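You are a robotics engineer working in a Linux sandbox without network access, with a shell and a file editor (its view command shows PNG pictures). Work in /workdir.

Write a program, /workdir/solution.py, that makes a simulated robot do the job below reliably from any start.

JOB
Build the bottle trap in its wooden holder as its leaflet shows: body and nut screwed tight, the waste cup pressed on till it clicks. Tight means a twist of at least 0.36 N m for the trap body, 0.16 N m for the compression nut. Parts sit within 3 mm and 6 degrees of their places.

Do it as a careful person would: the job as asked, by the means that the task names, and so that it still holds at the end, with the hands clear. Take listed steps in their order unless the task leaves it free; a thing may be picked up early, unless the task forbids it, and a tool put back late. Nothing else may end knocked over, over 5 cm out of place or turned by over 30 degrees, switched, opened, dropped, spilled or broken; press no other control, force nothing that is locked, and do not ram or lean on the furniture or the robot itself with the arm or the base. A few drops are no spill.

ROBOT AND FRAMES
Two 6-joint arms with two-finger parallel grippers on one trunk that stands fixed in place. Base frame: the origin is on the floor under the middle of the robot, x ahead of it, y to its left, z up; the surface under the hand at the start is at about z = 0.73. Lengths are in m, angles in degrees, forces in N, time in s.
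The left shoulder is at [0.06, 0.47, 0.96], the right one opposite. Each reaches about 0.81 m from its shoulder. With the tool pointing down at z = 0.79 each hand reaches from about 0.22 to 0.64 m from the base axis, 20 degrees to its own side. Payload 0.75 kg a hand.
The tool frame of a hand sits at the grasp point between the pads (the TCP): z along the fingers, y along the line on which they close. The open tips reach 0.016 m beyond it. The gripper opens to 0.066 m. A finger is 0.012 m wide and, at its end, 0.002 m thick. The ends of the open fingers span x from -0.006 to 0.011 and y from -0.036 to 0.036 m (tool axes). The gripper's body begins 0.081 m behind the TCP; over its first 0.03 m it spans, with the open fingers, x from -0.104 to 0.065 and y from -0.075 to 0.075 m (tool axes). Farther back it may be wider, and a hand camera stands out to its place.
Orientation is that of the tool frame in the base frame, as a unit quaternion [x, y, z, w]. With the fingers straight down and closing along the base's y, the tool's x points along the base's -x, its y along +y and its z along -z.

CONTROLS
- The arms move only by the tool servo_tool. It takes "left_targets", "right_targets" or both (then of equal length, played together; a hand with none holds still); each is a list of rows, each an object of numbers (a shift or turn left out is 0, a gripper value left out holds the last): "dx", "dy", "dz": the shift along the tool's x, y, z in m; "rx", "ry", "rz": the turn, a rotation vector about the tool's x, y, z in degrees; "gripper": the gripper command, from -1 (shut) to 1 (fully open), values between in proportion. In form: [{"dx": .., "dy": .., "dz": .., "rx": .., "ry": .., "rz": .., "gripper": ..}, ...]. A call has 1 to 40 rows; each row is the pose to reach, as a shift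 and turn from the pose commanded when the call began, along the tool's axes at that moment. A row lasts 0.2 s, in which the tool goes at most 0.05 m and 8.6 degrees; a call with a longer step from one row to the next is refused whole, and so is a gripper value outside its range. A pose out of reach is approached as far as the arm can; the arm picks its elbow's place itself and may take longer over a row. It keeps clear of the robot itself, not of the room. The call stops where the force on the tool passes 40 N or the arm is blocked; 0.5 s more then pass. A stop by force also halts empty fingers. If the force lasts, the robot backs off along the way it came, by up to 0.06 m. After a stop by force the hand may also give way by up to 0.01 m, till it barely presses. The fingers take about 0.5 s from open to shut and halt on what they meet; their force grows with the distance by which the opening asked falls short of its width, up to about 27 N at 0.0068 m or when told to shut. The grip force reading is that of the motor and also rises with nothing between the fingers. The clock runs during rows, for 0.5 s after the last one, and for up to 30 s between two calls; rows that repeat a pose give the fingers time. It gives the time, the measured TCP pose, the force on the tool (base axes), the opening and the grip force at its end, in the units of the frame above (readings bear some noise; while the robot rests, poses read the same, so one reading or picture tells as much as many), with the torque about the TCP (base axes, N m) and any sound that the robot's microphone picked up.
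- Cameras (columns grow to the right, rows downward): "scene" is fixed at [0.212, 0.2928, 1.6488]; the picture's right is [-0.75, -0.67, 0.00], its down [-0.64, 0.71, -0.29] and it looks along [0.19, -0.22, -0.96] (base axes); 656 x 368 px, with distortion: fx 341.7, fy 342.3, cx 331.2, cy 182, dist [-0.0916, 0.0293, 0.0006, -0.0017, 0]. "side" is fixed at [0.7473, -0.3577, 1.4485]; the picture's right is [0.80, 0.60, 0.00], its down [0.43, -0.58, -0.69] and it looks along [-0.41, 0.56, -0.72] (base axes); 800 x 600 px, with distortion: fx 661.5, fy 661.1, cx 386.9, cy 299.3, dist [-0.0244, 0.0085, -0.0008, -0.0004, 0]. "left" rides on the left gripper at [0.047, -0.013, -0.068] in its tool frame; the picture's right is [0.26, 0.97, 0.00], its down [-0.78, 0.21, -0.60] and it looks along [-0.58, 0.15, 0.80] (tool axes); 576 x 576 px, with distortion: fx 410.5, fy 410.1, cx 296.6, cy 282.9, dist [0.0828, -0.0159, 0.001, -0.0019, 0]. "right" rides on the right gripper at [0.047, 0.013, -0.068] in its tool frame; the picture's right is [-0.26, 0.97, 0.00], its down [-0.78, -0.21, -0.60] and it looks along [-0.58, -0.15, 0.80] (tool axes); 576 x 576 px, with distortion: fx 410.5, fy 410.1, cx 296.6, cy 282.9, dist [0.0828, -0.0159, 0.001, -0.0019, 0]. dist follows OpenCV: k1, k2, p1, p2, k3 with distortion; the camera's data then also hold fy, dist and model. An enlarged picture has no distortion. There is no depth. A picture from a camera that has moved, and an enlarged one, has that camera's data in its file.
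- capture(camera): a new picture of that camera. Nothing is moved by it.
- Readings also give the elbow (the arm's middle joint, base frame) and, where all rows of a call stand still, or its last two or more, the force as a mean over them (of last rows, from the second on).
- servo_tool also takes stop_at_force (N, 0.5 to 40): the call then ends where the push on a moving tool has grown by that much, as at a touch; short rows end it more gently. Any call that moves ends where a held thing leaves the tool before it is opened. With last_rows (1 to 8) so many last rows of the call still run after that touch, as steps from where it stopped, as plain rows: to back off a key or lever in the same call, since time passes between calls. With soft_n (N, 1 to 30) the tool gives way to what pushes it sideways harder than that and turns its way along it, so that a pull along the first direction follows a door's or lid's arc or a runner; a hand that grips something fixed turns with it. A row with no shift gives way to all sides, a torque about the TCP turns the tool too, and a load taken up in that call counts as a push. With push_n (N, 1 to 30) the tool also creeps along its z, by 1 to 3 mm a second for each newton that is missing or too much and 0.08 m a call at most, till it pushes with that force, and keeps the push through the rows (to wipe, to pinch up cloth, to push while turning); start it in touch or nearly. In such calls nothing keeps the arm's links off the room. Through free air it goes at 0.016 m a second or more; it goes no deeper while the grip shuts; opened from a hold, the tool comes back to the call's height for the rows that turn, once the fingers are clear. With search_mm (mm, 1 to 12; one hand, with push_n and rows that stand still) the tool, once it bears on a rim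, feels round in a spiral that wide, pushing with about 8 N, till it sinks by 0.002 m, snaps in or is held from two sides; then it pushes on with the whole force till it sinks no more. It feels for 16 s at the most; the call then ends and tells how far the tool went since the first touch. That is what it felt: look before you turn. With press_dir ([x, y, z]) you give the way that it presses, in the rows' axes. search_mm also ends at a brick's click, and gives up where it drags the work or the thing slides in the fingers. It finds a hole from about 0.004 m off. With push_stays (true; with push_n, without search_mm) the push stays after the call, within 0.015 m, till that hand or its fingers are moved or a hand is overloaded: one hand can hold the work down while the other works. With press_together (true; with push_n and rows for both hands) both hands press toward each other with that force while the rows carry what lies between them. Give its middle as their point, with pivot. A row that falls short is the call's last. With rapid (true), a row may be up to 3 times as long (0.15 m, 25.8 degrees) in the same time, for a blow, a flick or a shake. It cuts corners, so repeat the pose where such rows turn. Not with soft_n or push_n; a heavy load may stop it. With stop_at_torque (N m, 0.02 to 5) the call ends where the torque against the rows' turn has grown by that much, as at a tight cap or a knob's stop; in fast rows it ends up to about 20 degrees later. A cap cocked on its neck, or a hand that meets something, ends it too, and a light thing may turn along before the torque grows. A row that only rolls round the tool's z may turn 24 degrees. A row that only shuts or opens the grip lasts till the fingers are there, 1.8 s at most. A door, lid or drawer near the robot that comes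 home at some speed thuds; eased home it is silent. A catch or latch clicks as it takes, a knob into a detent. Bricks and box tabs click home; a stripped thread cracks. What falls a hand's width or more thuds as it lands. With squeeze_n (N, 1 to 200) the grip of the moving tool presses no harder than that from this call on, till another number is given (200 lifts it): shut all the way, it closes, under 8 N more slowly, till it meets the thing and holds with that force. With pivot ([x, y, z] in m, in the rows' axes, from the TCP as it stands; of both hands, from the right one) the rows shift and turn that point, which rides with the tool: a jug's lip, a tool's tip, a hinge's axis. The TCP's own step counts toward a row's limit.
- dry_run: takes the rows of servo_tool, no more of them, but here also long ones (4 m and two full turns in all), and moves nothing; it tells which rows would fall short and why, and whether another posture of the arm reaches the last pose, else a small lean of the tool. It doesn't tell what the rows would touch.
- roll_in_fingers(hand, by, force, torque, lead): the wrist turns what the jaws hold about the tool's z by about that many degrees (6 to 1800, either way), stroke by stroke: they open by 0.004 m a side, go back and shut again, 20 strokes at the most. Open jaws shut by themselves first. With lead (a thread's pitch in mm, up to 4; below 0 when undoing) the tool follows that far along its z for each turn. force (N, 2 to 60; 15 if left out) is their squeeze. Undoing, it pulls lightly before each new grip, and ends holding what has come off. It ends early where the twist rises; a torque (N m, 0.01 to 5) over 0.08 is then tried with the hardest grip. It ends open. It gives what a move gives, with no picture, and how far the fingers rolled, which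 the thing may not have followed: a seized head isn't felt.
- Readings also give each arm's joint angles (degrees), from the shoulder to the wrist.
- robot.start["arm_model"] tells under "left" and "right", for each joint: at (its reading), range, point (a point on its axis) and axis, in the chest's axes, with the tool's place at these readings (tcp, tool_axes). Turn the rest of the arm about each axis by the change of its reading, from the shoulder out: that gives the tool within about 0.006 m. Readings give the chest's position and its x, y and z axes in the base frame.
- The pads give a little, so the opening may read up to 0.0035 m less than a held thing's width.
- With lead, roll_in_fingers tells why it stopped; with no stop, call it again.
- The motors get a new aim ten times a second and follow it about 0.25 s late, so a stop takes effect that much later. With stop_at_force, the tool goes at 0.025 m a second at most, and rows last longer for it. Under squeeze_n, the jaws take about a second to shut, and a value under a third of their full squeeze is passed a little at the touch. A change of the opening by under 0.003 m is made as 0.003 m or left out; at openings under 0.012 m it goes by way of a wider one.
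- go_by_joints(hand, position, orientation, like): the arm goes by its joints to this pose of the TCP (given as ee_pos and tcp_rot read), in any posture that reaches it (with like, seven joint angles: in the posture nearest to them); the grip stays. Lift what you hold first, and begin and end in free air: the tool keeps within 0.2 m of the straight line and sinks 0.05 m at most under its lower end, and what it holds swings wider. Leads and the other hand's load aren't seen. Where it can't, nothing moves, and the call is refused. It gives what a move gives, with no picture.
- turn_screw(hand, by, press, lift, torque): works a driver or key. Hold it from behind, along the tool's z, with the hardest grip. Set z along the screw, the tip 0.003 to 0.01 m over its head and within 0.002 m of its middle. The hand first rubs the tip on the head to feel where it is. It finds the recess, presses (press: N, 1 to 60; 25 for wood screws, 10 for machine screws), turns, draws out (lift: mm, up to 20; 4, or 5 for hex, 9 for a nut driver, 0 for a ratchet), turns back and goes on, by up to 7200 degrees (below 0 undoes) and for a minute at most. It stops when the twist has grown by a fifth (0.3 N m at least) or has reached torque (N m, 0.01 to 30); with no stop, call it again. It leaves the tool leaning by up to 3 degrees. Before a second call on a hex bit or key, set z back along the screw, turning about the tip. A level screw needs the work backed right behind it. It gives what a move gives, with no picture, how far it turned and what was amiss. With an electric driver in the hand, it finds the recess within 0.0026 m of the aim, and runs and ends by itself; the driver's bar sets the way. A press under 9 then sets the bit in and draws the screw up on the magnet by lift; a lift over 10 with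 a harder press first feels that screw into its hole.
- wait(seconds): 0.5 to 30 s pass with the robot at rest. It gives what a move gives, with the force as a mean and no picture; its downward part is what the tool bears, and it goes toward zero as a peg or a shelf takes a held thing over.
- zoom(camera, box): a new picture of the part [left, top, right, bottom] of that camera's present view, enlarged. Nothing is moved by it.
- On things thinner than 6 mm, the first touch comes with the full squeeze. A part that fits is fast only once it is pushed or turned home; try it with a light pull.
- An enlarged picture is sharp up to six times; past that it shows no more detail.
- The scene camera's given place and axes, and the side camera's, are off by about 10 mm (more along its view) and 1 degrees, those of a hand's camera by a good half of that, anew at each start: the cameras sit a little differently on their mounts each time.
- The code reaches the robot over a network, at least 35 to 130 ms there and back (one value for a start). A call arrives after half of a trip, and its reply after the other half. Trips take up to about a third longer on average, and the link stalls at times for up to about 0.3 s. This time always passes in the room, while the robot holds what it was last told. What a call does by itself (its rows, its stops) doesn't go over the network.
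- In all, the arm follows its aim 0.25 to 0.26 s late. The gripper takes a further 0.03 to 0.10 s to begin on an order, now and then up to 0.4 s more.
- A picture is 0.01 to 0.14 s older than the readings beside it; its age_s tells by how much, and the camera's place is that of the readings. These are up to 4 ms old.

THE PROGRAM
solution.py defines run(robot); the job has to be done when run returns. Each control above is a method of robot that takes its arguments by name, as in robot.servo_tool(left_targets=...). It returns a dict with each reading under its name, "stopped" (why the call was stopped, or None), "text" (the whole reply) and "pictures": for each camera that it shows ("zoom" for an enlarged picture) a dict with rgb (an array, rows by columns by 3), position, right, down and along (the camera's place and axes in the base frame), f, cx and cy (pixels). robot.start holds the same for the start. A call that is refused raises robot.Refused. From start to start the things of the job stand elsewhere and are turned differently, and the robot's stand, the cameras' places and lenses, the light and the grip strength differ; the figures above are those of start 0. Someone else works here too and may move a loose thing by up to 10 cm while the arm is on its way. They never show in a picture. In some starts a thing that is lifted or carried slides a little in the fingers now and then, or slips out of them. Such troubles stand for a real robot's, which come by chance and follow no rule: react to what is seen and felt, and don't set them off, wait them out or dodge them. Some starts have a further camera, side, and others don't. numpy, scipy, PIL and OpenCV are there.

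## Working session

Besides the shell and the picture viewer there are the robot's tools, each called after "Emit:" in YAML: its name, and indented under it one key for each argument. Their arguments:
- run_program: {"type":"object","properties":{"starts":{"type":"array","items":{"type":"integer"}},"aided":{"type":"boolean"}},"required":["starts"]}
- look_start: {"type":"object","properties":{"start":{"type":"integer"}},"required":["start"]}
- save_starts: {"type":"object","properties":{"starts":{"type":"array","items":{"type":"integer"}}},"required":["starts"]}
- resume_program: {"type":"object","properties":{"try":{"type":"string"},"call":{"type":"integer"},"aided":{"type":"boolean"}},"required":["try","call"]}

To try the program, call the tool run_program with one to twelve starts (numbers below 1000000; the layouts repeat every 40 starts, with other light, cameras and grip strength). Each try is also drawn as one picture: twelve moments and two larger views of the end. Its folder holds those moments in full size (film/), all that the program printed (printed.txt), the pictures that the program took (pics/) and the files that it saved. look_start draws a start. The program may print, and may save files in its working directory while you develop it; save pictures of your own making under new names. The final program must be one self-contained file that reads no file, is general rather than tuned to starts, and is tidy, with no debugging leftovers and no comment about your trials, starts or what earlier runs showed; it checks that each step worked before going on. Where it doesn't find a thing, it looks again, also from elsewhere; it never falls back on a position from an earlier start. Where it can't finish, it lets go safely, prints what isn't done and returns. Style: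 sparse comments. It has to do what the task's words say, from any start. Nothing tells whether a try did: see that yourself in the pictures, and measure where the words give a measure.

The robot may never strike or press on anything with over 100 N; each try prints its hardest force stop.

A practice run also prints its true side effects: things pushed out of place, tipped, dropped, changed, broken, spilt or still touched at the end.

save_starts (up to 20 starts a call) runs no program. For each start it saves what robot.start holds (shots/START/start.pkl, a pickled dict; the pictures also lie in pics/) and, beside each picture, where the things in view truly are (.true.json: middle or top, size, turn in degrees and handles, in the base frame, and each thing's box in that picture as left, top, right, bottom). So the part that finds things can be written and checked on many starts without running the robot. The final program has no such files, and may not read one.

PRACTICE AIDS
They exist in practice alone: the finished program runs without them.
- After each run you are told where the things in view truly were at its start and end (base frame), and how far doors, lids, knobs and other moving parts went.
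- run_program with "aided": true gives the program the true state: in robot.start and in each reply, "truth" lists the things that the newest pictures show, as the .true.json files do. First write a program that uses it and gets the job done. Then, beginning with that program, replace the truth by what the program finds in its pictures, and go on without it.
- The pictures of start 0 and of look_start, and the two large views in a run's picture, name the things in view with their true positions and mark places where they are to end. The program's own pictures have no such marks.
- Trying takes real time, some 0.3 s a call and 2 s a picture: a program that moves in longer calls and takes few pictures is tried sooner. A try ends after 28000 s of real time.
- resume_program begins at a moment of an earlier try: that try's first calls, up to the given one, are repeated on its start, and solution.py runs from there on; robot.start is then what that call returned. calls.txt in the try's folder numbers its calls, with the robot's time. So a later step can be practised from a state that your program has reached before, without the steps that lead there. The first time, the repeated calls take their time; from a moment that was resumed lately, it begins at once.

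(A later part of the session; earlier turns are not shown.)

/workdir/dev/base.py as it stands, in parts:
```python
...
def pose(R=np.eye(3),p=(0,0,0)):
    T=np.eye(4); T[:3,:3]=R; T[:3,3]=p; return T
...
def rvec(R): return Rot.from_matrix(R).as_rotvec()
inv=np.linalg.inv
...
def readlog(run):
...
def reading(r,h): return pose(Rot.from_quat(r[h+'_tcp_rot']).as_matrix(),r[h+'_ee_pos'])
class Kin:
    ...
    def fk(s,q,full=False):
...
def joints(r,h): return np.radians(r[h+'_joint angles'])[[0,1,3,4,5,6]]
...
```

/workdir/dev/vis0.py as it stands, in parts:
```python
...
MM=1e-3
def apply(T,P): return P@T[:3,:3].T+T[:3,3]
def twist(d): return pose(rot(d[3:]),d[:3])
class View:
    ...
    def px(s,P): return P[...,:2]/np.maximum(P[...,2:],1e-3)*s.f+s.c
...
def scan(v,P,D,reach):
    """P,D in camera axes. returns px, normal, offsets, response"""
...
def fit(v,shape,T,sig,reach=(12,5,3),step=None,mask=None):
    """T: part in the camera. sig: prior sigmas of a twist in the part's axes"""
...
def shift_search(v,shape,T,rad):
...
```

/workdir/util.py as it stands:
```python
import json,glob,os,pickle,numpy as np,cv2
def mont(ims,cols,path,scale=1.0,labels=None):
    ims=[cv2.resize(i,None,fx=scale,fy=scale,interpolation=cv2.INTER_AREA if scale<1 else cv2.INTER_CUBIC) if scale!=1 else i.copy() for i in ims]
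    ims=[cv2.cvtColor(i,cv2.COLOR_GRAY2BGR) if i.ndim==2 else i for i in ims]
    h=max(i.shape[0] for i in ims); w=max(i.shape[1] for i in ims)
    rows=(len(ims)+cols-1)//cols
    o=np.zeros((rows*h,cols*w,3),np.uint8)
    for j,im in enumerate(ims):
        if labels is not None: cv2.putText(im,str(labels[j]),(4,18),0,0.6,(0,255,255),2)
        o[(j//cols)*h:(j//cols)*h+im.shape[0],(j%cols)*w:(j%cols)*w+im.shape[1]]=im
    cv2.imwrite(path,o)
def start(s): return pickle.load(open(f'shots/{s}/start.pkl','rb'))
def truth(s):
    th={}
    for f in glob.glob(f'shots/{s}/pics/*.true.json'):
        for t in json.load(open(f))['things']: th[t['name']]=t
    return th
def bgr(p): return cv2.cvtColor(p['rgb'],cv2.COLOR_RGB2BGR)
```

View /workdir/start0/pics/000_side.png

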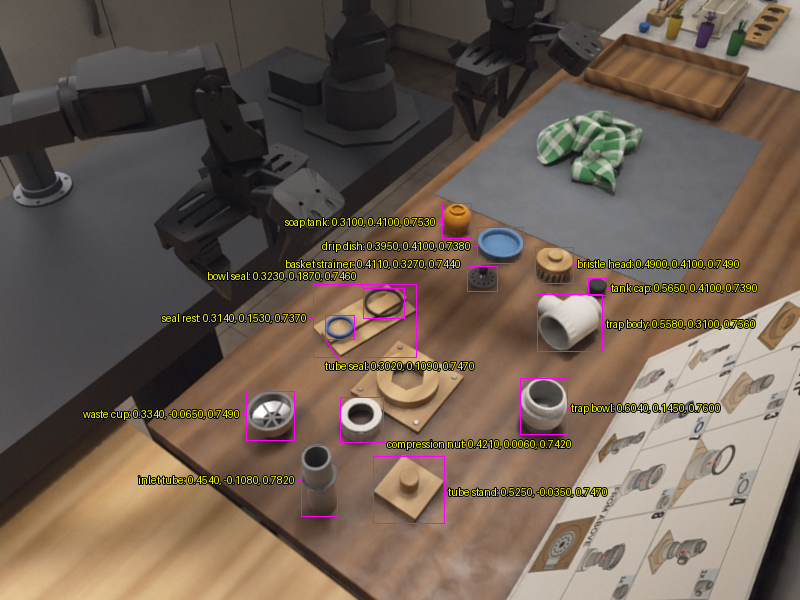

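```bash
cd /workdir; cat v/summ.txt | head -60; python -c "
from util import *
import json
th=truth(0)
for k,v in th.items(): print(v)
s=start(0); print(s.keys()); print(s['arm_model']['left'])
"; cat runs/009_start0/calls.txt | head; ls runs/009_start0 runs/009_start0/film
```

```text
0 ['scene', 'right', 'left', 'side'] [0.3994, 0.3171, 1.0178] [0.3489, -0.0621, 1.0117] [-0.0, 0.0002, 0.96] [0.21 0.29 1.65]
     trap bowl ([0.604, 0.145, 0.76], [0.058, 0.058, 0.06], -52.0, 0)
     bowl seal ([0.323, 0.187, 0.746], [0.059, 0.059, 0.004], -105.0, 0)
     trap body ([0.558, 0.31, 0.756], [0.081, 0.058, 0.08], 165.0, 90)
     inlet tube ([0.454, -0.108, 0.782], [0.04, 0.04, 0.105], 43.0, 0)
     tube seal ([0.302, 0.109, 0.747], [0.041, 0.041, 0.006], -105.0, 0)
     compression nut ([0.421, 0.006, 0.742], [0.054, 0.054, 0.024], 73.0, 0)
     waste cup ([0.334, -0.065, 0.749], [0.06, 0.06, 0.039], 102.0, 0)
     basket strainer ([0.411, 0.327, 0.744], [0.047, 0.047, 0.029], 158.0, 0)
     tube stand ([0.525, -0.035, 0.747], [0.06, 0.06, 0.034], -90.0, 0)
     seal rest ([0.314, 0.153, 0.737], [0.07, 0.14, 0.014], -15.0, 0)
    others [('soap tank', [0.31, 0.41]), ('drip dish', [0.395, 0.41]), ('bristle head', [0.49, 0.41]), ('tank cap', [0.565, 0.41])]
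1 ['scene', 'right', 'left', 'side'] [0.2785, 0.0831, 1.0759] [0.3562, -0.219, 1.0137] [-0.0001, 0.0, 0.96] [0.3  0.21 1.67]
     trap bowl ([0.607, -0.085, 0.76], [0.058, 0.058, 0.06], -13.0, 0)
     bowl seal ([0.347, -0.005, 0.746], [0.059, 0.059, 0.004], -80.0, 0)
     trap body ([0.595, 0.13, 0.756], [0.081, 0.058, 0.08], 166.0, 90)
     inlet tube ([0.395, -0.231, 0.782], [0.04, 0.04, 0.105], 7.0, 0)
     tube seal ([0.361, -0.084, 0.747], [0.041, 0.041, 0.006], -80.0, 0)
     compression nut ([0.478, 0.092, 0.742], [0.054, 0.054, 0.024], 161.0, 0)
     waste cup ([0.582, -0.261, 0.749], [0.06, 0.06, 0.039], 91.0, 0)
     basket strainer ([0.367, 0.097, 0.744], [0.047, 0.047, 0.029], 102.0, 0)
     tube stand ([0.575, -0.185, 0.747], [0.06, 0.06, 0.034], -90.0, 0)
     seal rest ([0.353, -0.04, 0.737], [0.07, 0.14, 0.014], 10.0, 0)
    others [('soap tank', [0.36, 0.26]), ('drip dish', [0.445, 0.26])]
2 ['scene', 'right', 'left', 'side'] [0.3384, 0.1059, 1.0245] [0.3666, -0.2019, 1.0329] [-0.0001, -0.0001, 0.9599] [-0.02 -0.21  2.05]
     trap bowl ([0.469, 0.104, 0.76], [0.058, 0.058, 0.06], -84.0, 0)
     bowl seal ([0.312, -0.067, 0.746], [0.059, 0.059, 0.004], -117.0, 0)
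     trap body ([0.602, 0.01, 0.756], [0.081, 0.058, 0.08], -52.0, 90)
     inlet tube ([0.26, -0.242, 0.782], [0.04, 0.04, 0.105], -134.0, 0)
     tube seal ([0.276, -0.138, 0.747], [0.041, 0.041, 0.006], -117.0, 0)
     compression nut ([0.619, -0.271, 0.742], [0.054, 0.054, 0.024], 116.0, 0)
     waste cup ([0.511, -0.13, 0.749], [0.06, 0.06, 0.039], -3.0, 0)
     basket strainer ([0.376, 0.105, 0.744], [0.047, 0.047, 0.029], -47.0, 0)
     tube stand ([0.525, -0.235, 0.747], [0.06, 0.06, 0.034], -90.0, 0)
     seal rest ([0.296, -0.098, 0.737], [0.07, 0.14, 0.014], -27.0, 0)
    others [('soap tank', [0.31, 0.21]), ('drip dish', [0.395, 0.21]), ('bristle head', [0.49, 0.21]), ('tank cap', [0.565, 0.21])]
3 ['scene', 'right', 'left', 'side'] [0.3396, 0.1, 0.973] [0.3253, -0.1414, 1.0613] [-0.0001, -0.0002, 0.9601] [ 0.19 -0.13  1.71]
     trap bowl ([0.582, 0.186, 0.76], [0.058, 0.058, 0.06], 3.0, 0)
     bowl seal ([0.312, -0.036, 0.746], [0.059, 0.059, 0.004], -84.0, 0)
     trap body ([0.656, -0.016, 0.756], [0.081, 0.058, 0.08], 50.0, 90)
     inlet tube ([0.368, -0.077, 0.753], [0.04, 0.04, 0.105], 93.0, 81)
     tube seal ([0.321, -0.116, 0.747], [0.041, 0.041, 0.006], -84.0, 0)
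     compression nut ([0.672, -0.255, 0.742], [0.054, 0.054, 0.024], -95.0, 0)
     waste cup ([0.669, -0.127, 0.749], [0.06, 0.06, 0.039], -128.0, 0)
     basket strainer ([0.397, 0.053, 0.744], [0.047, 0.047, 0.029], -53.0, 0)
     tube stand ([0.575, -0.185, 0.747], [0.06, 0.06, 0.034], -90.0, 0)
     seal rest ([0.316, -0.071, 0.737], [0.07, 0.14, 0.014], 6.0, 0)
    others [('soap tank', [0.36, 0.26]), ('drip dish', [0.445, 0.26]), ('bristle head', [0.54, 0.26]), ('tank cap', [0.615, 0.26])]
4 ['scene', 'right', 'left', 'side'] [0.3438, 0.0835, 0.9871] [0.2618, -0.1249, 1.0742] [-0.0001, -0.0, 0.96] [ 0.29 -0.    1.72]
     trap bowl ([0.543, 0.033, 0.76], [0.058, 0.058, 0.06], 93.0, 0)
     bowl seal ([0.293, -0.117, 0.746], [0.059, 0.059, 0.004], -83.0, 0)
     trap body ([0.431, 0.031, 0.756], [0.081, 0.058, 0.08], -147.0, 90)
     inlet tube ([0.61, -0.193, 0.782], [0.04, 0.04, 0.105], 75.0, 0)
     tube seal ([0.304, -0.196, 0.747], [0.041, 0.041, 0.006], -83.0, 0)
     compression nut ([0.583, -0.073, 0.742], [0.054, 0.054, 0.024], -20.0, 0)
     waste cup ([0.41, -0.293, 0.749], [0.06, 0.06, 0.039], 24.0, 0)
     basket strainer ([0.293, 0.056, 0.744], [0.047, 0.047, 0.029], 17.0, 0)
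     tube stand None
     seal rest ([0.298, -0.151, 0.737], [0.07, 0.14, 0.014], 7.0, 0)
    others [('soap tank', [0.31, 0.21]), ('drip dish', [0.395, 0.21]), ('bristle head', [0.49, 0.21]), ('tank cap', [0.565, 0.21])]
{'name': 'trap bowl', 'centre': [0.604, 0.145, 0.76], 'size': [0.058, 0.058, 0.06], 'yaw': -52.0, 'tilt': 0, 'foot_top_z': [0.73, 0.79]}
{'name': 'bowl seal', 'centre': [0.323, 0.187, 0.746], 'size': [0.059, 0.059, 0.004], 'yaw': -105.0, 'tilt': 0, 'foot_top_z': [0.744, 0.748]}
{'name': 'inlet tube', 'centre': [0.454, -0.108, 0.782], 'size': [0.04, 0.04, 0.105], 'yaw': 43.0, 'tilt': 0, 'foot_top_z': [0.73, 0.835]}
{'name': 'tube seal', 'centre': [0.302, 0.109, 0.747], 'size': [0.041, 0.041, 0.006], 'yaw': -105.0, 'tilt': 0, 'foot_top_z': [0.744, 0.75]}
{'name': 'basket strainer', 'centre': [0.411, 0.327, 0.744], 'size': [0.047, 0.047, 0.029], 'yaw': 158.0, 'tilt': 0, 'foot_top_z': [0.73, 0.759], 'box': [265, 41, 328, 113]}
{'name': 'trap body', 'centre': [0.558, 0.31, 0.756], 'size': [0.081, 0.058, 0.08], 'yaw': 165.0, 'tilt': 90, 'foot_top_z': [0.72, 0.793], 'box': [177, 200, 279, 295]}
{'name': 'compression nut', 'centre': [0.421, 0.006, 0.742], 'size': [0.054, 0.054, 0.024], 'yaw': 73.0, 'tilt': 0, 'foot_top_z': [0.73, 0.754]}
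{'name': 'waste cup', 'centre': [0.334, -0.065, 0.749], 'size': [0.06, 0.06, 0.039], 'yaw': 102.0, 'tilt': 0, 'foot_top_z': [0.73, 0.769]}
{'name': 'soap tank', 'centre': [0.31, 0.41, 0.753], 'size': [0.047, 0.047, 0.046], 'yaw': -90.0, 'tilt': 0, 'foot_top_z': [0.73, 0.776], 'box': [446, -15, 492, -6]}
{'name': 'drip dish', 'centre': [0.395, 0.41, 0.738], 'size': [0.074, 0.074, 0.016], 'yaw': -90.0, 'tilt': 0, 'foot_top_z': [0.73, 0.746], 'box': [357, 29, 462, 142]}
{'name': 'bristle head', 'centre': [0.49, 0.41, 0.749], 'size': [0.056, 0.056, 0.039], 'yaw': -90.0, 'tilt': 0, 'foot_top_z': [0.73, 0.769], 'box': [332, 169, 397, 238]}
{'name': 'tube stand', 'centre': [0.525, -0.035, 0.747], 'size': [0.06, 0.06, 0.034], 'yaw': -90.0, 'tilt': 0, 'foot_top_z': [0.73, 0.764]}
{'name': 'tank cap', 'centre': [0.565, 0.41, 0.739], 'size': [0.027, 0.027, 0.018], 'yaw': -90.0, 'tilt': 0, 'foot_top_z': [0.73, 0.748], 'box': [321, 255, 348, 281]}
{'name': 'seal rest', 'centre': [0.314, 0.153, 0.737], 'size': [0.07, 0.14, 0.014], 'yaw': -15.0, 'tilt': 0, 'foot_top_z': [0.73, 0.744]}
dict_keys(['stopped', 'text', 'time_s', 'left_ee_pos', 'left_tcp_rot', 'left_wrist_force', 'left_torque', 'left_grip_width', 'left_gripper_force', 'left_joint angles', 'left_elbow', 'right_ee_pos', 'right_tcp_rot', 'right_wrist_force', 'right_torque', 'right_grip_width', 'right_gripper_force', 'right_joint angles', 'right_elbow', 'chest position', 'chest axes', 'pictures', 'arm_model'])
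{'at': [24.22, 3.31, 0.0, 94.12, 0.07, 83.16, 24.1], 'range': [[-175.0, 175.0], [-104.0, 70.0], [0.0, 0.0], [2.0, 178.0], [-175.0, 175.0], [-105.0, 126.0], [-175.0, 175.0]], 'point': [[0.06, 0.47, -0.0481], [0.06, 0.47, 0.0], [0.06, 0.47, 0.0], [0.13, 0.4385, 0.2961], [0.3109, 0.3572, 0.2702], [0.4013, 0.3165, 0.2573], [0.4003, 0.3168, 0.1526]], 'axis': [[0.0, 0.0, -1.0], [0.4102, 0.912, 0.0], [0.0, 0.0, 0.0], [0.4102, 0.912, 0.0], [-0.9043, 0.4068, 0.1292], [0.4101, 0.9121, -0.0013], [0.0098, -0.003, 0.9999]], 'slides': [False, False, False, False, False, False, False], 'tcp': [0.3994, 0.3171, 0.0576], 'tool_axes': [[-1.0, 0.0011, 0.009], [0.0011, 1.0, 0.003], [-0.009, 0.003, -1.0]]}
1 2.2 s go_by_joints
2 3.6 s go_by_joints
3 3.7 s capture
4 3.8 s zoom
5 5.6 s go_by_joints
6 5.7 s capture
7 5.7 s zoom
8 7.2 s go_by_joints
9 7.3 s capture
10 7.3 s zoom
runs/009_start0:
calls.txt
film
film.png
log.pkl
pics
printed.txt
solution.py

runs/009_start0/film:
00_0s.png
01_12s.png
02_17s.png
03_30s.png
04_36s.png
05_49s.png
06_56s.png
07_69s.png
08_75s.png
09_87s.png
10_93s.png
11_99s.png
```

```bash
cd /workdir; cat runs/004_start0/solution.py; python -c "
import pickle
for f in ['Ts','Ts2','fric']:
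    d=pickle.load(open(f'v/{f}.pkl','rb')); print(f,type(d),len(d)); 
    x=d[0] if isinstance(d,list) else list(d.items())[0]
    print(str(x)[:900])
"; cat runs/007_start0/solution.py
```

```text
import sys; sys.path.insert(0,'/workdir/dev')
from base import *
def run(robot):
    robot=Log(robot)
    th={t['name']:t for t in robot.start['truth']}
    L,R=Arm0(robot,'left'),Arm0(robot,'right')
    R.go(pose(tool(0),[0.3,-0.5,1.0])); L.go(pose(tool(0),[0.3,0.55,1.0]))
    H=np.array([0.43,0.085,0.75])
    pts=[H]+[th[n]['centre'] for n in ['trap bowl','bowl seal','trap body','inlet tube','tube seal','compression nut','waste cup','basket strainer','tube stand']]
    for cam in ('scene','side'):
        p=robot.capture(camera=cam)['pictures'][cam]
        for X in pts: zoom_at(robot,cam,p,X,6)
    # holder from many postures
    for A,az in ((L,-46),(R,56)):
        A.go(pose(tool(az),[0.3,0.3*np.sign(-az),1.0]))
        for yaw in (0,40,80,120,-40,-80,-120):
            for tilt,z in ((0,0.92),(25,0.88)):
                if A is R and tilt==0: tilt=30; z=0.96
                if A is R and tilt==25: tilt=45
                Rm=tool(az+yaw,tilt,az)
                d=0.02 if tilt==0 else 0.0
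                p=H+Rm@np.array([0.02,0,-(z-0.75)])
                T=pose(Rm,p)
                q=A.kin.ik(T,joints(A.last,A.h))
                if q is None or q[2]<0.1: print('skip',A.h,yaw,tilt); continue
                try: A.go(T,like=[float(x) for x in np.degrees(np.insert(q,2,0))])
                except robot.Refused as e: print('refused',e); continue
                robot.capture(camera=A.h)
        A.go(pose(tool(0),[0.3,0.5*np.sign(-az),1.0]))
    # leaflet
    L.go(pose(tool(-20,20),[0.5,0.2,1.0]))
    p=robot.capture(camera='left')['pictures']['left']
    for y in (0.25,0.15,0.05,-0.05):
        for x,z in ((0.72,0.79),(0.77,0.89)): zoom_at(robot,'left',p,[x,y,z],3)
Ts <class 'list'> 28
[[ 0.50145526  0.86491503  0.02155495 -0.00612626]
 [ 0.69322443 -0.41657082  0.58813999 -0.0866015 ]
 [ 0.51767028 -0.27998347 -0.80847185  0.24747593]
 [ 0.          0.          0.          1.        ]]
Ts2 <class 'list'> 28
[[ 0.50209293  0.86458971  0.01968057 -0.00599406]
 [ 0.6954634  -0.41719363  0.58504712 -0.08486401]
 [ 0.51403633 -0.28006091 -0.81076047  0.2421418 ]
 [ 0.          0.          0.          1.        ]]
fric <class 'dict'> 6
(('runs/007_start0', 'left'), [{'tag': 'big', 's': array([-1,  1,  1, -1,  1,  1]), 'dq': array([-0.00329225,  0.00331382, -0.00359821,  0.00210436,  0.0056358 ,
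        0.00177134]), 'dq2': array([-0.00268905,  0.00286642, -0.00440243,  0.00178447,  0.00603637,
        0.00285929]), 'tau': array([ 0.15356986, -1.42724135, -1.30503561,  0.15646712, -0.33176668,
       -0.01125569]), 'q': array([ 1.00181899,  0.10995574,  1.73311195,  0.01745329,  1.27409035,
       -0.58643063]), 'e': array([-0.00000000e+00, -9.19710481e-02,  0.00000000e+00,  6.85337554e-05,
        2.88993981e-01,  4.75861997e-03]), 'w': array([-0.00000000e+00, -3.81007764e-01, -2.89036716e-01,  2.91629160e-05,
        0.00000000e+00,  4.36937262e-07]), 't': array([-0.00000000e+00, -3.86153928e-01, -2.94182880e-01,  3.20246358e-03,
       -5.13034350e-03, -4.49506929e-07]), 'dd': array([ 0.0006032 , -0.0004474 , -0.0008
import sys; sys.path.insert(0,'/workdir/dev')
from base import *
def run(robot):
    robot=Log(robot); rng=np.random.default_rng(int(abs(robot.start['left_ee_pos'][1])*1e4))
    L,R=Arm0(robot,'left'),Arm0(robot,'right')
    R.go(pose(tool(0),[0.3,-0.5,1.0])); L.go(pose(tool(0),[0.3,0.5,1.0]))
    for A,sg in ((L,1),(R,-1)):
        for k in range(9):
            while True:
                az=-sg*rng.uniform(25,65); r=rng.uniform(0.36,0.68); tilt=rng.uniform(0,15) if r<0.55 else rng.uniform(20,70)
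                p=np.array([0.06+r*np.cos(np.radians(az)),sg*0.47+r*np.sin(np.radians(az)),rng.uniform(0.93,1.0)])
                T=pose(tool(az+rng.uniform(-90,90),tilt,az+rng.uniform(-30,30)),p)
                q=A.kin.ik(T,joints(robot.start,A.h))
                if q is not None and q[2]>0.4 and p[0]<0.56 and abs(q[3])<1.2 and q[4]>0.4: break
            A.go(T,like=[float(x) for x in np.degrees(np.insert(q,2,0))])
            s=rng.choice([-1,1],6)
            for amp,n in ((1,3),(-1,5),(1,5)):
                q0=A.kin.ik(A.cmd,q); q1=q+amp*s*np.radians([1,2.5,2,1.5,1.5,1.5])
                A.rows([A.kin.fk(q0+(q1-q0)*(j+1)/n) for j in range(n)]+[A.kin.fk(q1)]); robot.note(tag='big',sg=amp*s,h=A.h)
                if n==5:
                    for j in range(2):
                        q1=q1+amp*s*np.radians(0.25); A.rows([A.kin.fk(q1)]*2); robot.note(tag='small',sg=amp*s,h=A.h)
        A.go(pose(tool(0),[0.3,0.5*sg,1.0]))
```

```bash
cd /workdir; cat > t3.py <<'E'
import sys; sys.path.insert(0,'dev')
from base import *; from util import *; from vis0 import *
from scipy.optimize import least_squares
lg=readlog('004'); Ts=pickle.load(open('v/Ts2.pkl','rb')); st=lg[0][3]
D=[];k=0
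for n,name,kw,d in lg:
    if name=='go_by_joints': last=d
    if name=='capture' and kw['camera'] in('left','right') and k<28:
        h=kw['camera']; v=View(d['pictures'][h]); 
        T=Ts[k]; T,s,_=fit(v,HOLDER,T,[.01]*3+[.05]*3,(4,3,2.5))
        D.append((h,joints(last,h),reading(last,h),v.T,T,s)); k+=1
pickle.dump(D,open('v/D.pkl','wb'))
for d in D: 
    W=d[3]@d[4]; print(d[0],np.round(np.degrees(d[1])),np.round(W[:3,3]*1e3,1),np.round(np.degrees(rvec(W[:3,:3])),2),round(d[5],2))
E
python t3.py
```

```text
left [46. 35. 67.  0. 80. -0.] [433.7  84.9 730.7] [-0.7   0.48 -1.1 ] 0.92
left [ 46.  19. 112.  -0.  26.   0.] [434.9  86.1 733.4] [-0.21  0.11 -0.98] 0.9
left [47. 36. 65.  0. 80. 41.] [433.3  86.  730.7] [-1.17  0.35 -1.15] 0.9
left [ 48.  20. 111.  -1.  27.  43.] [434.9  87.1 732.8] [-0.59 -0.17 -1.  ] 0.89
left [48. 39. 60. -0. 82. 82.] [432.6  86.9 730.6] [-1.19  0.07 -1.22] 0.89
left [ 49.  21. 108.  -2.  29.  85.] [433.8  88.  732. ] [-0.77 -0.5  -1.03] 0.87
left [ 48.  42.  54.  -0.  85. 122.] [431.4  87.1 730.5] [-1.   -0.14 -1.23] 0.88
left [ 48.  22. 104.  -2.  31. 124.] [432.4  88.  731.3] [-0.84 -0.75 -0.95] 0.82
left [ 45.  36.  64.   0.  81. -41.] [432.9  84.1 730.8] [-0.45  0.39 -1.17] 0.92
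left [ 44.  20. 111.   1.  27. -42.] [434.7  84.7 733.2] [ 0.09  0.07 -0.88] 0.9
left [ 44.  38.  60.   0.  82. -82.] [432.   84.1 730.6] [-0.13  0.11 -1.18] 0.9
left [ 43.  21. 108.   2.  29. -84.] [433.3  84.5 732.8] [ 0.23 -0.18 -0.79] 0.89
left [  44.   42.   53.    0.   86. -121.] [430.6  84.6 730.5] [-0.01 -0.12 -1.17] 0.89
left [  44.   22.  105.    2.   31. -124.] [432.   84.6 732.3] [ 0.17 -0.76 -0.73] 0.88
right [56. 23. 92. -0. 37.  0.] [430.4  81.4 721.8] [-1.81  0.59  0.81] 0.84
right [ 56.  32. 103.  34.   0. -34.] [429.9  86.9 722.3] [-1.61  0.68  1.06] 0.81
right [ 55.  26.  91.   1.  37. -41.] [432.4  78.8 720.6] [-1.89  0.26  0.73] 0.85
right [ 55.  32. 102.  56.   1. -97.] [431.2  85.9 722.3] [-1.2   0.29  1.02] 0.82
right [ 54.  27.  87.   2.  40. -84.] [435.6  77.9 721.5] [-1.61 -0.18  0.65] 0.86
right [  54.   32.  100.   26.    4. -108.] [435.3  82.3 721.1] [-1.34 -0.09  0.58] 0.84
right [  54.   29.   83.    1.   42. -122.] [438.8  78.4 722.9] [-1.26 -0.33  0.77] 0.82
right [  54.   32.   97.   12.    6. -134.] [439.5  81.  722.1] [-1.21 -0.41  0.37] 0.84
right [58. 26. 90. -2. 38. 43.] [430.6  84.5 723.4] [-1.58  0.91  1.03] 0.87
right [ 58.  32. 102. -67.   2. 108.] [439.8  84.6 726.2] [-1.47 -0.58  0.26] 0.85
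right [59. 27. 87. -3. 39. 84.] [433.8  86.7 725.1] [-1.09  0.72  1.09] 0.85
right [ 59.  32. 100. -37.   4. 119.] [439.8  85.7 726.9] [-1.39 -0.33  0.58] 0.87
right [ 59.  29.  83.  -2.  41. 123.] [437.1  86.4 726.4] [-0.75  0.54  1.06] 0.88
right [ 59.  33.  97. -18.   6. 140.] [441.   85.4 727.6] [-1.11 -0.18  0.75] 0.87
```

```bash
cd /workdir; cat > t4.py <<'E'
import sys; sys.path.insert(0,'dev')
from base import *; from util import *; from vis0 import *
from scipy.optimize import least_squares
np.set_printoptions(precision=2,suppress=True,linewidth=170)
D=pickle.load(open('v/D.pkl','rb')); st=start(0)
lg=readlog('004'); st=lg[0][3]
W=pose(p=[0.43,0.085,0.73])
for h in ('left','right'):
    K=Kin(st['arm_model'][h]); d=[x for x in D if x[0]==h]
    print(h,'fk vs reading',np.array([(K.fk(x[1])[:3,3]-x[2][:3,3])*1e3 for x in d]).std(0),np.array([(K.fk(x[1])[:3,3]-x[2][:3,3])*1e3 for x in d]).mean(0))
    C=[inv(x[2])@x[3] for x in d]; print(' cam in tool',np.mean([c[:3,3] for c in C],0)*1e3,np.std([c[:3,3] for c in C],0)*1e3)
    for name,use in (('cam',[6,7,8,9,10,11]),('off+cam',range(12)),('off+cam+flex',range(15)),('all',range(21))):
        use=list(use)
        def res(x,prior=True):
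            p=np.zeros(21); p[use]=x; out=[]
            for _,q,Tr,Tc,Th,s in d:
                F,J,P,A=K.fk(q,True)
                com=F[:3,3]-0.12*F[:3,2]
                lev=lambda i,X: np.cross(X-P[i],[0,0,-1])@A[i]
                dq=p[:6].copy(); dq[1]+=p[12]*(lev(1,P[2])*1+lev(1,P[4])*0.8+lev(1,com)*1); dq[2]+=p[13]*(lev(2,P[4])*0.8+lev(2,com)); dq[4]+=p[14]*lev(4,com)
                G=twist(p[15:21])@K.fk(q+dq)@inv(F)@Tc@twist(p[6:12])
                E=inv(W)@G@Th
                out.append(np.r_[E[:3,3]*1e3,np.degrees(rvec(E[:3,:3]))*3])
            out=np.array(out)
            sig=np.r_[[.03]*6,[.005]*3,[.015]*3,[.1]*3,[.005]*3,[.01]*3]
            return np.r_[out.ravel(),x/sig[use]*0.3] if prior else out
        r=least_squares(res,np.zeros(len(use))); o=res(r.x,False)
        p=np.zeros(21); p[use]=r.x
        print(name,'rms',np.sqrt((o**2).mean(0))/[1,1,1,3,3,3],'off',np.degrees(p[:6]),'cam',p[6:9]*1e3,np.degrees(p[9:12]),'flex',np.degrees(p[12:15]),p[15:18]*1e3,np.degrees(p[18:]))
    print(o)
E
python t4.py
```

```text
left fk vs reading [0.3  0.24 0.22] [0.06 0.01 0.07]
 cam in tool [ 47.75 -12.93 -68.38] [1.02 0.9  0.22]
cam rms [2.76 1.09 0.97 0.55 0.19 0.16] off [0. 0. 0. 0. 0. 0.] cam [-4.11 -3.82 -0.91] [-0.33  0.94 -0.52] flex [0. 0. 0.] [0. 0. 0.] [0. 0. 0.]
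off+cam rms [0.23 0.31 0.69 0.11 0.11 0.05] off [ 0.51  0.61 -0.45 -0.44  0.34  1.31] cam [-2.75 -1.89 -3.37] [-0.42  0.54 -0.13] flex [0. 0. 0.] [0. 0. 0.] [0. 0. 0.]
off+cam+flex rms [0.19 0.16 0.16 0.1  0.12 0.05] off [ 0.51  1.42 -0.6  -0.44  0.26  1.5 ] cam [-2.6  -1.44 -3.9 ] [-0.43  0.42  0.03] flex [-0.7   0.35 -3.1 ] [0. 0. 0.] [0. 0. 0.]
all rms [0.12 0.09 0.17 0.08 0.08 0.04] off [ 0.15  0.24  0.07 -0.38  0.16  1.13] cam [-2.37 -2.84 -2.01] [-0.42  0.4   0.02] flex [-0.43  0.77 -0.32] [-0.66 -2.59 -1.19] [0.12 0.02 0.02]
[[ 0.15  0.02 -0.2   0.1  -0.2   0.09]
 [-0.28  0.14  0.32  0.27  0.21  0.15]
 [-0.09 -0.   -0.06 -0.37 -0.1  -0.03]
 [ 0.03 -0.1   0.18  0.13 -0.19  0.22]
 [ 0.01  0.02  0.1  -0.05  0.02 -0.18]
 [ 0.06 -0.03  0.05  0.05 -0.25  0.  ]
 [-0.05 -0.02  0.25  0.18  0.39 -0.14]
 [ 0.03 -0.02 -0.28 -0.44 -0.   -0.07]
 [-0.03 -0.05 -0.02 -0.24 -0.23 -0.09]
 [ 0.12 -0.08  0.03  0.14  0.3   0.11]
 [ 0.17  0.12 -0.06  0.02 -0.17 -0.06]
 [-0.    0.2  -0.18 -0.04  0.37 -0.01]
 [-0.17 -0.06  0.01  0.4   0.18  0.06]
 [ 0.03 -0.14 -0.13 -0.12 -0.33 -0.08]]
right fk vs reading [0.25 0.27 0.38] [ 0.03 -0.06 -0.18]
 cam in tool [ 47.65  12.47 -68.42] [0.69 0.58 0.17]
cam rms [4.93 5.03 1.49 0.94 0.65 0.38] off [0. 0. 0. 0. 0. 0.] cam [-1.5   2.91 -4.65] [-0.71 -0.42  0.9 ] flex [0. 0. 0.] [0. 0. 0.] [0. 0. 0.]
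off+cam rms [0.48 0.36 0.53 0.15 0.28 0.15] off [ 0.58 -1.18  1.56 -0.11 -1.31  1.69] cam [-2.97  0.96  0.62] [-0.73  0.19  0.01] flex [0. 0. 0.] [0. 0. 0.] [0. 0. 0.]
off+cam+flex rms [0.48 0.44 0.45 0.12 0.26 0.15] off [ 0.58 -2.66  3.26 -0.11 -1.29  1.6 ] cam [-2.89 -1.5   4.02] [-0.7   0.13  0.08] flex [ 0.68 -2.14  0.84] [0. 0. 0.] [0. 0. 0.]
all rms [0.28 0.31 0.32 0.06 0.07 0.05] off [ 0.55  0.71 -0.15 -0.06 -1.19  1.06] cam [-2.89  1.6   0.5 ] [-0.62 -0.03  0.34] flex [-0.58  0.25  1.17] [-2.79 -2.85  0.94] [ 0.05 -0.13 -0.28]
[[-0.03  0.31  0.13 -0.05  0.07 -0.19]
 [-0.38  0.18  0.47 -0.1   0.27 -0.04]
 [ 0.16 -0.01 -0.52 -0.15  0.07  0.04]
 [ 0.12 -0.27  0.23  0.08  0.03  0.04]
 [ 0.21  0.4  -0.28  0.01 -0.19  0.05]
 [-0.09  0.62  0.12  0.4   0.08  0.09]
 [ 0.27  0.06 -0.35 -0.03 -0.1   0.31]
 [ 0.24  0.18 -0.34  0.15 -0.02 -0.17]
 [-0.53 -0.3   0.24 -0.28  0.35 -0.04]
 [-0.53 -0.5  -0.47  0.21 -0.13  0.28]
 [ 0.1   0.03  0.06 -0.01 -0.06 -0.15]
 [ 0.2  -0.26  0.04 -0.07 -0.58 -0.02]
 [-0.05 -0.05  0.24  0.06  0.26 -0.16]
 [ 0.34 -0.37  0.43 -0.17 -0.11 -0.03]]
```

```bash
cd /workdir; cat > t3.py <<'E'
import sys; sys.path.insert(0,'dev')
from base import *; from util import *; from vis0 import *
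np.set_printoptions(precision=2,suppress=True,linewidth=170)
D=pickle.load(open('v/D.pkl','rb'))
for d in D[:14]: 
    C=inv(d[2])@d[3]; print(d[0],np.round(np.degrees(d[1])),C[:3,3]*1e3,np.degrees(rvec(C[:3,:3])))
lg=readlog('005')
for n,name,kw,d in lg:
    if 'left_ee_pos' in d: last=d
    if name=='capture' and kw['camera']=='left' and n<400:
        C=inv(reading(last,'left'))@View(d['pictures']['left']).T; print(n,C[:3,3]*1e3,np.degrees(rvec(C[:3,:3])))
        if n>40: break
for s in range(6):
    st=start(s)
    for h in ('left','right'):
        C=inv(reading(st,h))@View(st['pictures'][h]).T; print(s,h,C[:3,3]*1e3,np.degrees(rvec(C[:3,:3])))
E
python t3.py; cat t2.py
```

```text
left [46. 35. 67.  0. 80. -0.] [ 48.26 -13.63 -67.97] [-31.17 -23.95  72.52]
left [ 46.  19. 112.  -0.  26.   0.] [ 48.44 -14.01 -68.67] [-31.27 -24.09  72.5 ]
left [47. 36. 65.  0. 80. 41.] [ 48.8  -13.12 -68.12] [-31.21 -23.99  72.37]
left [ 48.  20. 111.  -1.  27.  43.] [ 48.72 -13.24 -68.7 ] [-31.21 -24.05  72.37]
left [48. 39. 60. -0. 82. 82.] [ 48.97 -12.13 -68.22] [-31.25 -23.99  72.49]
left [ 49.  21. 108.  -2.  29.  85.] [ 48.89 -12.17 -68.61] [-31.21 -23.97  72.52]
left [ 48.  42.  54.  -0.  85. 122.] [ 48.31 -11.43 -68.39] [-31.19 -24.01  72.49]
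left [ 48.  22. 104.  -2.  31. 124.] [ 48.23 -11.35 -68.39] [-31.18 -24.16  72.49]
left [ 45.  36.  64.   0.  81. -41.] [ 47.27 -13.93 -68.22] [-31.11 -23.94  72.49]
left [ 44.  20. 111.   1.  27. -42.] [ 47.17 -13.97 -68.46] [-31.2  -23.95  72.5 ]
left [ 44.  38.  60.   0.  82. -82.] [ 46.36 -13.31 -68.36] [-31.07 -23.85  72.52]
left [ 43.  21. 108.   2.  29. -84.] [ 46.38 -13.85 -68.4 ] [-31.14 -23.96  72.49]
left [  44.   42.   53.    0.   86. -121.] [ 46.27 -12.43 -68.12] [-31.1  -24.05  72.48]
left [  44.   22.  105.    2.   31. -124.] [ 46.39 -12.48 -68.7 ] [-31.19 -24.07  72.56]
4 [ 48.21 -14.11 -68.18] [-31.21 -23.94  72.48]
6 [ 48.22 -14.   -68.28] [-31.16 -23.86  72.54]
8 [ 48.5  -13.69 -68.16] [-31.16 -23.97  72.5 ]
10 [ 48.19 -13.93 -68.37] [-31.2  -23.85  72.54]
12 [ 48.46 -13.96 -68.46] [-31.18 -23.9   72.54]
14 [ 48.35 -13.65 -68.16] [-31.13 -23.87  72.55]
16 [ 48.41 -13.97 -68.06] [-31.1  -23.98  72.51]
18 [ 48.43 -14.03 -68.07] [-31.18 -23.9   72.55]
20 [ 48.11 -14.08 -68.37] [-31.17 -23.91  72.47]
22 [ 48.26 -14.06 -68.27] [-31.15 -23.83  72.49]
24 [ 48.58 -14.02 -68.06] [-31.23 -23.91  72.47]
26 [ 48.16 -13.8  -68.17] [-31.18 -23.96  72.45]
28 [ 48.27 -14.01 -68.38] [-31.22 -23.91  72.48]
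30 [ 48.2  -13.8  -68.28] [-31.22 -23.9   72.5 ]
32 [ 48.19 -13.94 -68.08] [-31.23 -23.92  72.48]
34 [ 48.07 -13.89 -68.38] [-31.14 -23.88  72.49]
36 [ 48.27 -13.73 -68.08] [-31.18 -23.88  72.51]
38 [ 48.26 -14.16 -68.38] [-31.21 -23.88  72.49]
40 [ 48.4  -14.16 -68.17] [-31.23 -23.92  72.49]
42 [ 48.29 -13.99 -68.37] [-31.16 -23.87  72.51]
0 left [ 49.02 -13.02 -68.06] [-31.15 -23.95  72.45]
0 right [ 47.19  11.87 -68.26] [-25.7  -33.27 100.9 ]
1 left [ 48.01 -11.34 -68.18] [-31.08 -24.04  72.38]
1 right [ 48.42  11.98 -68.49] [-25.76 -33.45 100.85]
2 left [ 49.45 -12.72 -68.04] [-31.28 -23.94  72.44]
2 right [ 47.2   11.58 -67.69] [-25.83 -33.33 100.83]
3 left [ 46.94 -11.76 -67.52] [-31.21 -23.92  72.44]
3 right [ 48.22  12.95 -68.02] [-25.69 -33.43 100.71]
4 left [ 46.46 -12.57 -68.19] [-31.28 -24.08  72.35]
4 right [ 47.81  13.26 -68.02] [-25.72 -33.44 100.68]
5 left [ 48.75 -12.65 -68.52] [-31.22 -23.93  72.43]
5 right [ 47.21  11.82 -68.34] [-25.69 -33.33 100.69]
import sys; sys.path.insert(0,'dev')
from base import *; from util import *; from vis0 import *
lg=readlog('005'); phase=None; V=[]
for n,name,kw,d in lg:
    if name=='note': phase=kw.get('phase',phase)
    elif 'left_ee_pos' in d: last=d
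    elif name=='capture' and phase=='fingers': V.append((last['left_grip_width'],View(d['pictures']['left']),reading(last,'left')))
ims=[]
for w,v,T in [V[0],V[2],V[4]]:
    im=np.clip((v.rgb[...,::-1]/255.)**0.55*330,0,255).astype('u1'); C=inv(v.T)@T
    for x in (-.006,.011):
        for y in (-w/2,w/2):
            a=v.px(apply(C,np.array([x,y,.016]))); b=v.px(apply(C,np.array([x,y,-.03])))
            cv2.line(im,tuple(a.astype(int).tolist()),tuple(b.astype(int).tolist()),(0,255,0) if x>0 else (0,0,255))
    ims.append(im)
print([w for w,_,_ in V]); print(np.round(inv(V[0][2])@V[0][1].T,4))
mont(ims,3,'v/b.png')
```

```bash
cd /workdir; python t2.py; python - <<'E'
import sys; sys.path.insert(0,'dev')
from base import *; from util import *; from vis0 import *
lg=readlog('005'); phase=None
for n,name,kw,d in lg:
    if name=='note': phase=kw.get('phase',phase)
    if phase=='fingers': print(n,name,str(kw)[:80])
E
```

```text
[0.0659, 0.053, 0.0402, 0.0261, 0.0129, 0.0, 0.0659]
[[ 2.564e-01 -7.748e-01 -5.779e-01  4.890e-02]
 [ 9.666e-01  2.056e-01  1.531e-01 -1.250e-02]
 [ 2.000e-04 -5.978e-01  8.016e-01 -6.830e-02]
 [ 0.000e+00  0.000e+00  0.000e+00  1.000e+00]]
220 note {'phase': 'fingers'}
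221 servo_tool {'left_targets': [{'dx': 0.021210743160320455, 'dy': 0.02024715723289877, 'dz': 
221 note {'hand': 'left', 'cmd': array([[-0.98480775, -0.17364818,  0.        ,  0.42    
222 servo_tool {'left_targets': [{'dx': 0.0, 'dy': 0.0, 'dz': 0.0, 'rx': 0.0, 'ry': 0.0, 'rz': 
222 note {'hand': 'left', 'cmd': array([[-0.98480775, -0.17364818,  0.        ,  0.42    
223 capture {'camera': 'left'}
224 servo_tool {'left_targets': [{'dx': 0.0, 'dy': 0.0, 'dz': 0.0, 'rx': 0.0, 'ry': 0.0, 'rz': 
224 note {'hand': 'left', 'cmd': array([[-0.98480775, -0.17364818,  0.        ,  0.42    
225 capture {'camera': 'left'}
226 servo_tool {'left_targets': [{'dx': 0.0, 'dy': 0.0, 'dz': 0.0, 'rx': 0.0, 'ry': 0.0, 'rz': 
226 note {'hand': 'left', 'cmd': array([[-0.98480775, -0.17364818,  0.        ,  0.42    
227 capture {'camera': 'left'}
228 servo_tool {'left_targets': [{'dx': 0.0, 'dy': 0.0, 'dz': 0.0, 'rx': 0.0, 'ry': 0.0, 'rz': 
228 note {'hand': 'left', 'cmd': array([[-0.98480775, -0.17364818,  0.        ,  0.42    
229 capture {'camera': 'left'}
230 servo_tool {'left_targets': [{'dx': 0.0, 'dy': 0.0, 'dz': 0.0, 'rx': 0.0, 'ry': 0.0, 'rz': 
230 note {'hand': 'left', 'cmd': array([[-0.98480775, -0.17364818,  0.        ,  0.42    
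231 capture {'camera': 'left'}
232 servo_tool {'left_targets': [{'dx': 0.0, 'dy': 0.0, 'dz': 0.0, 'rx': 0.0, 'ry': 0.0, 'rz': 
232 note {'hand': 'left', 'cmd': array([[-0.98480775, -0.17364818,  0.        ,  0.42    
233 capture {'camera': 'left'}
234 servo_tool {'left_targets': [{'dx': 0.0, 'dy': 0.0, 'dz': 0.0, 'rx': 0.0, 'ry': 0.0, 'rz': 
234 note {'hand': 'left', 'cmd': array([[-0.98480775, -0.17364818,  0.        ,  0.42    
235 capture {'camera': 'left'}
```

View /workdir/v/b.png

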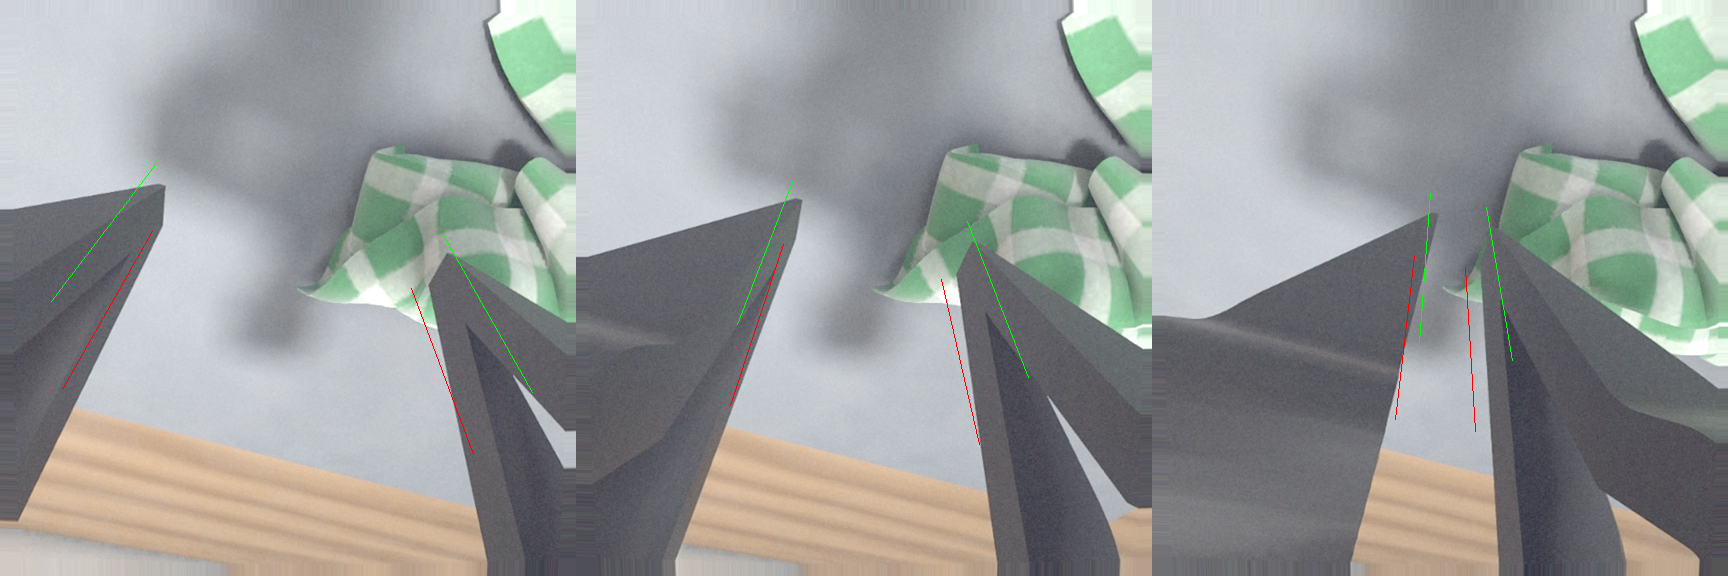

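```bash
cd /workdir; cat >> dev/vis0.py <<'E'
class Wire:
    def __init__(s,segs): s.segs=np.array(segs,float)*MM
    def edges(s,eye,step):
        P,D,I=[],[],[]
        for k,(p,q) in enumerate(s.segs):
            L=np.linalg.norm(q-p); n=10; t=(np.arange(n)[:,None]+1.5)/(n+2)
            P.append(p+t*(q-p)); D.append(np.tile((q-p)/L,(n,1))); I.append(np.full(n,k))
        return np.vstack(P),np.vstack(D),np.concatenate(I)
    def hides(s,P,eye): return np.zeros(len(P),bool)
E
cat > t2.py <<'E'
import sys; sys.path.insert(0,'dev')
from base import *; from util import *; from vis0 import *
from scipy.optimize import least_squares
np.set_printoptions(precision=2,suppress=True,linewidth=170)
lg=readlog('005'); phase=None; V=[]
for n,name,kw,d in lg:
    if name=='note': phase=kw.get('phase',phase)
    elif 'left_ee_pos' in d: last=d
    elif name=='capture' and phase=='fingers': V.append((last['left_grip_width'],View(d['pictures']['left']),reading(last,'left')))
def cam(h):
    s=1 if h=='left' else -1
    a=np.array([-0.5779,0.1531*s,0.8016]); r=np.array([0.2564*s,0.9666,0]); 
    return pose(Rot.from_matrix(np.c_[r,np.cross(a,r),a]).as_matrix(),[0.0476,-0.0126*s,-0.0683])
def fing(p,w):
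    xa,xb,zt,xa2,xc,t,xc2,t2,y0=p; segs=[]
    for s in (-1,1):
        y=w*500+y0
        segs+=[((xa,s*y,zt),(xa2,s*y,-20)),((xa,s*y,zt),(xb,s*y,zt)),((xc,s*(y+t),zt),(xc2,s*(y+t2),-10))]
    return [Wire(segs)]
C=inv(cam('left'))
# hand-picked silhouette points, half-open picture scale
pts={0:[(165,188),(163,226),(22,514),(0,210),(449,253),(430,284),(487,560),(575,360)],2:[(802-576,201),(797-576,238),(676-576,556),(0,258),(974-576,241),(957-576,274),(998-576,560),(575,352)],4:[(1438-1152,215),(1432-1152,250),(1350-1152,560),(1230-1152,313),(1497-1152,229),(1481-1152,262),(1499-1152,560),(1660-1152,347)]}
def res(x):
    p=x[:9]; T=C@twist(np.r_[x[9:12]*MM,x[12:]]); out=[]
    for i,q in pts.items():
        w,v,_=V[i]; S=v.px(apply(T,fing(p,w)[0].segs)); q=np.array(q,float)
        def dl(s,u): d=s[1]-s[0]; return (d[0]*(u-s[0])[1]-d[1]*(u-s[0])[0])/np.linalg.norm(d)
        for k in (0,1):
            a=q[4*k:4*k+4]; s=S[3*k:3*k+3]
            out+=list(s[1,1]-a[0])+list(s[1,0]-a[1])+[dl(s[0],a[2]),dl(s[2],a[3])]
    return np.r_[out,(x-x0)/sg]
x0=np.array([-5,6,16,-12,6,2,14,10,0,0,0,0,0,0,0.]); sg=np.array([5,5,.01,9,.5,.3,9,9,.01,9,9,9,.02,.02,.02])
r=least_squares(res,x0); print(r.x,np.degrees(r.x[12:]),np.abs(r.fun).max())
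x=r.x
for R in (5,4,3,3,2.5):
    T=C@twist(np.r_[x[9:12]*MM,x[12:]]); obs=[]
    for w,v,_ in V[:5]:
        P,D,I=fing(x[:9],w)[0].edges(0,0); u,n,off,resp=scan(v,apply(T,P),D@T[:3,:3].T,R); k=(resp*np.exp(-off**2/R**2)).argmax(1); i=np.arange(len(k))
        obs.append((u+n*off[i,k][:,None],n,resp[i,k]*((u>3)&(u<572)).all(1)))
    def res2(x):
        T=C@twist(np.r_[x[9:12]*MM,x[12:]])
        return np.concatenate([((v.px(apply(T,fing(x[:9],w)[0].edges(0,0)[0]))-u)*n).sum(1)*W for (w,v,_),(u,n,W) in zip(V,obs)]+[(x-x0)/sg*.5])
    r=least_squares(res2,x,loss='soft_l1',f_scale=.5); x=r.x
print(x,np.degrees(x[12:]),np.sqrt((r.fun**2).mean()))
T=C@twist(np.r_[x[9:12]*MM,x[12:]])
out=[]
for s in range(20):
    st=start(s)
    for h in ('left','right'):
        v=View(st['pictures'][h]); sh=fing(x[:9],st[h+'_grip_width']); T0=inv(cam(h))
        T1=shift_search(v,sh,T0,50); T1,sc,_=fit(v,sh,T1,[.004]*3+[.03]*3,(20,12,6,3)); E=inv(T0)@T1
        out.append(np.r_[E[:3,3]*1e3,np.degrees(rvec(E[:3,:3])),sc]); print(s,h,out[-1])
out=np.array(out); ok=out[:,6]>.6; print(out[ok].mean(0),out[ok].std(0),ok.sum())
E
python t2.py
```

```text
[  6.72  16.45  16.     2.67   5.68   2.06  19.78   6.7    0.04 -11.01   2.06  -1.32  -0.04   0.01  -0.01] [-2.47  0.71 -0.56] 25.024917232178336
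[  7.93   7.98  16.     1.33   5.87   1.97  19.98   7.52   0.   -10.95   2.18  -1.89   0.01  -0.     0.04] [ 0.29 -0.14  2.25] 0.8494544402397867
0 left [-2.66  1.74 -1.76 -1.37 -2.3   0.13  0.56]
0 right [ 1.49  2.81 -0.31 -1.61  1.02 -0.89  0.5 ]
1 left [ 3.29  1.53  0.5  -2.26  1.34 -1.28  0.59]
1 right [-1.01  1.32 -0.33  0.18 -0.63 -1.42  0.58]
2 left [-6.98 -0.83 -5.24  1.65 -6.81  0.43  0.55]
2 right [ 4.97  2.54  6.28 -3.59  6.21 -0.8   0.47]
3 left [-4.58 -1.28 -2.02  0.6  -3.26  0.37  0.48]
3 right [-4.27 -3.58 -3.81  2.8  -0.35  0.67  0.68]
4 left [ 3.32  2.93 -0.93 -2.4   1.58 -1.52  0.48]
4 right [-1.6   3.91 -0.9  -2.61  0.22 -2.12  0.6 ]
5 left [-6.58 -2.4  -3.52  1.91 -5.64  1.99  0.54]
5 right [ 5.61 -4.42  3.9   2.54  3.37  0.74  0.5 ]
6 left [-3.61  0.41  0.78 -0.74 -2.99 -1.32  0.6 ]
6 right [ 2.18 11.13  6.4  -5.8   2.93 -2.89  0.36]
7 left [-6.15 -0.33 -4.48  0.25 -4.79 -0.33  0.45]
7 right [-1.4  -4.81 -3.34  3.51  0.34 -0.24  0.6 ]
8 left [ -8.1   -0.74 -10.04   0.73  -7.58   1.13   0.59]
8 right [-5.39  0.8  -4.64 -1.72 -6.77  0.7   0.5 ]
9 left [ 0.66  0.51  0.48  0.08  1.77 -0.06  0.47]
9 right [-6.45  0.68 -5.3   1.77 -4.76 -0.87  0.53]
10 left [-1.84 -0.65 -3.41  0.07 -1.58  1.14  0.52]
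10 right [-0.17  7.67  4.85 -6.59  1.28 -3.63  0.5 ]
11 left [-3.3  -1.27 -3.9   0.3  -2.84  0.29  0.55]
11 right [-7.14  0.42 -1.8  -0.37 -5.34  0.18  0.55]
12 left [-7.    1.29 -8.33 -2.04 -6.96 -0.24  0.55]
12 right [-1.02  7.67  2.23 -4.55 -0.3  -2.11  0.51]
13 left [-5.45  1.04 -8.08 -0.22 -5.39  1.26  0.66]
13 right [-4.92  5.02 -4.35 -3.31 -3.31 -2.06  0.45]
14 left [-6.1   0.49 -6.51  0.76 -5.79  1.91  0.62]
14 right [-4.44  3.54 -3.   -2.02 -4.57 -2.18  0.52]
15 left [-0.55 -1.92  2.09 -0.85  0.3  -0.67  0.52]
15 right [ 1.55 -2.86  3.77  0.38  1.49  0.34  0.43]
16 left [ 0.39  0.4  -7.74 -0.43 -1.49  0.79  0.52]
16 right [-5.09  0.33 -6.84 -0.83 -5.74 -1.25  0.64]
17 left [-8.18  0.04 -8.75 -1.02 -7.78  1.07  0.42]
17 right [-2.08 -0.53 -0.5   0.51 -2.27  0.57  0.51]
18 left [-3.59 -4.07  1.09  2.16 -2.22  1.44  0.42]
18 right [ 0.3  -1.73 -0.7   1.56 -2.02  0.47  0.44]
19 left [-3.72  4.42 -3.37 -2.   -1.47 -1.35  0.48]
19 right [ 1.93 -3.28  1.16  0.95  2.03  1.14  0.41]
[-5.23 -0.43 -6.31  0.63 -4.32  0.65  0.65] [0.66 1.84 1.56 1.38 2.3  1.18 0.02] 4
```

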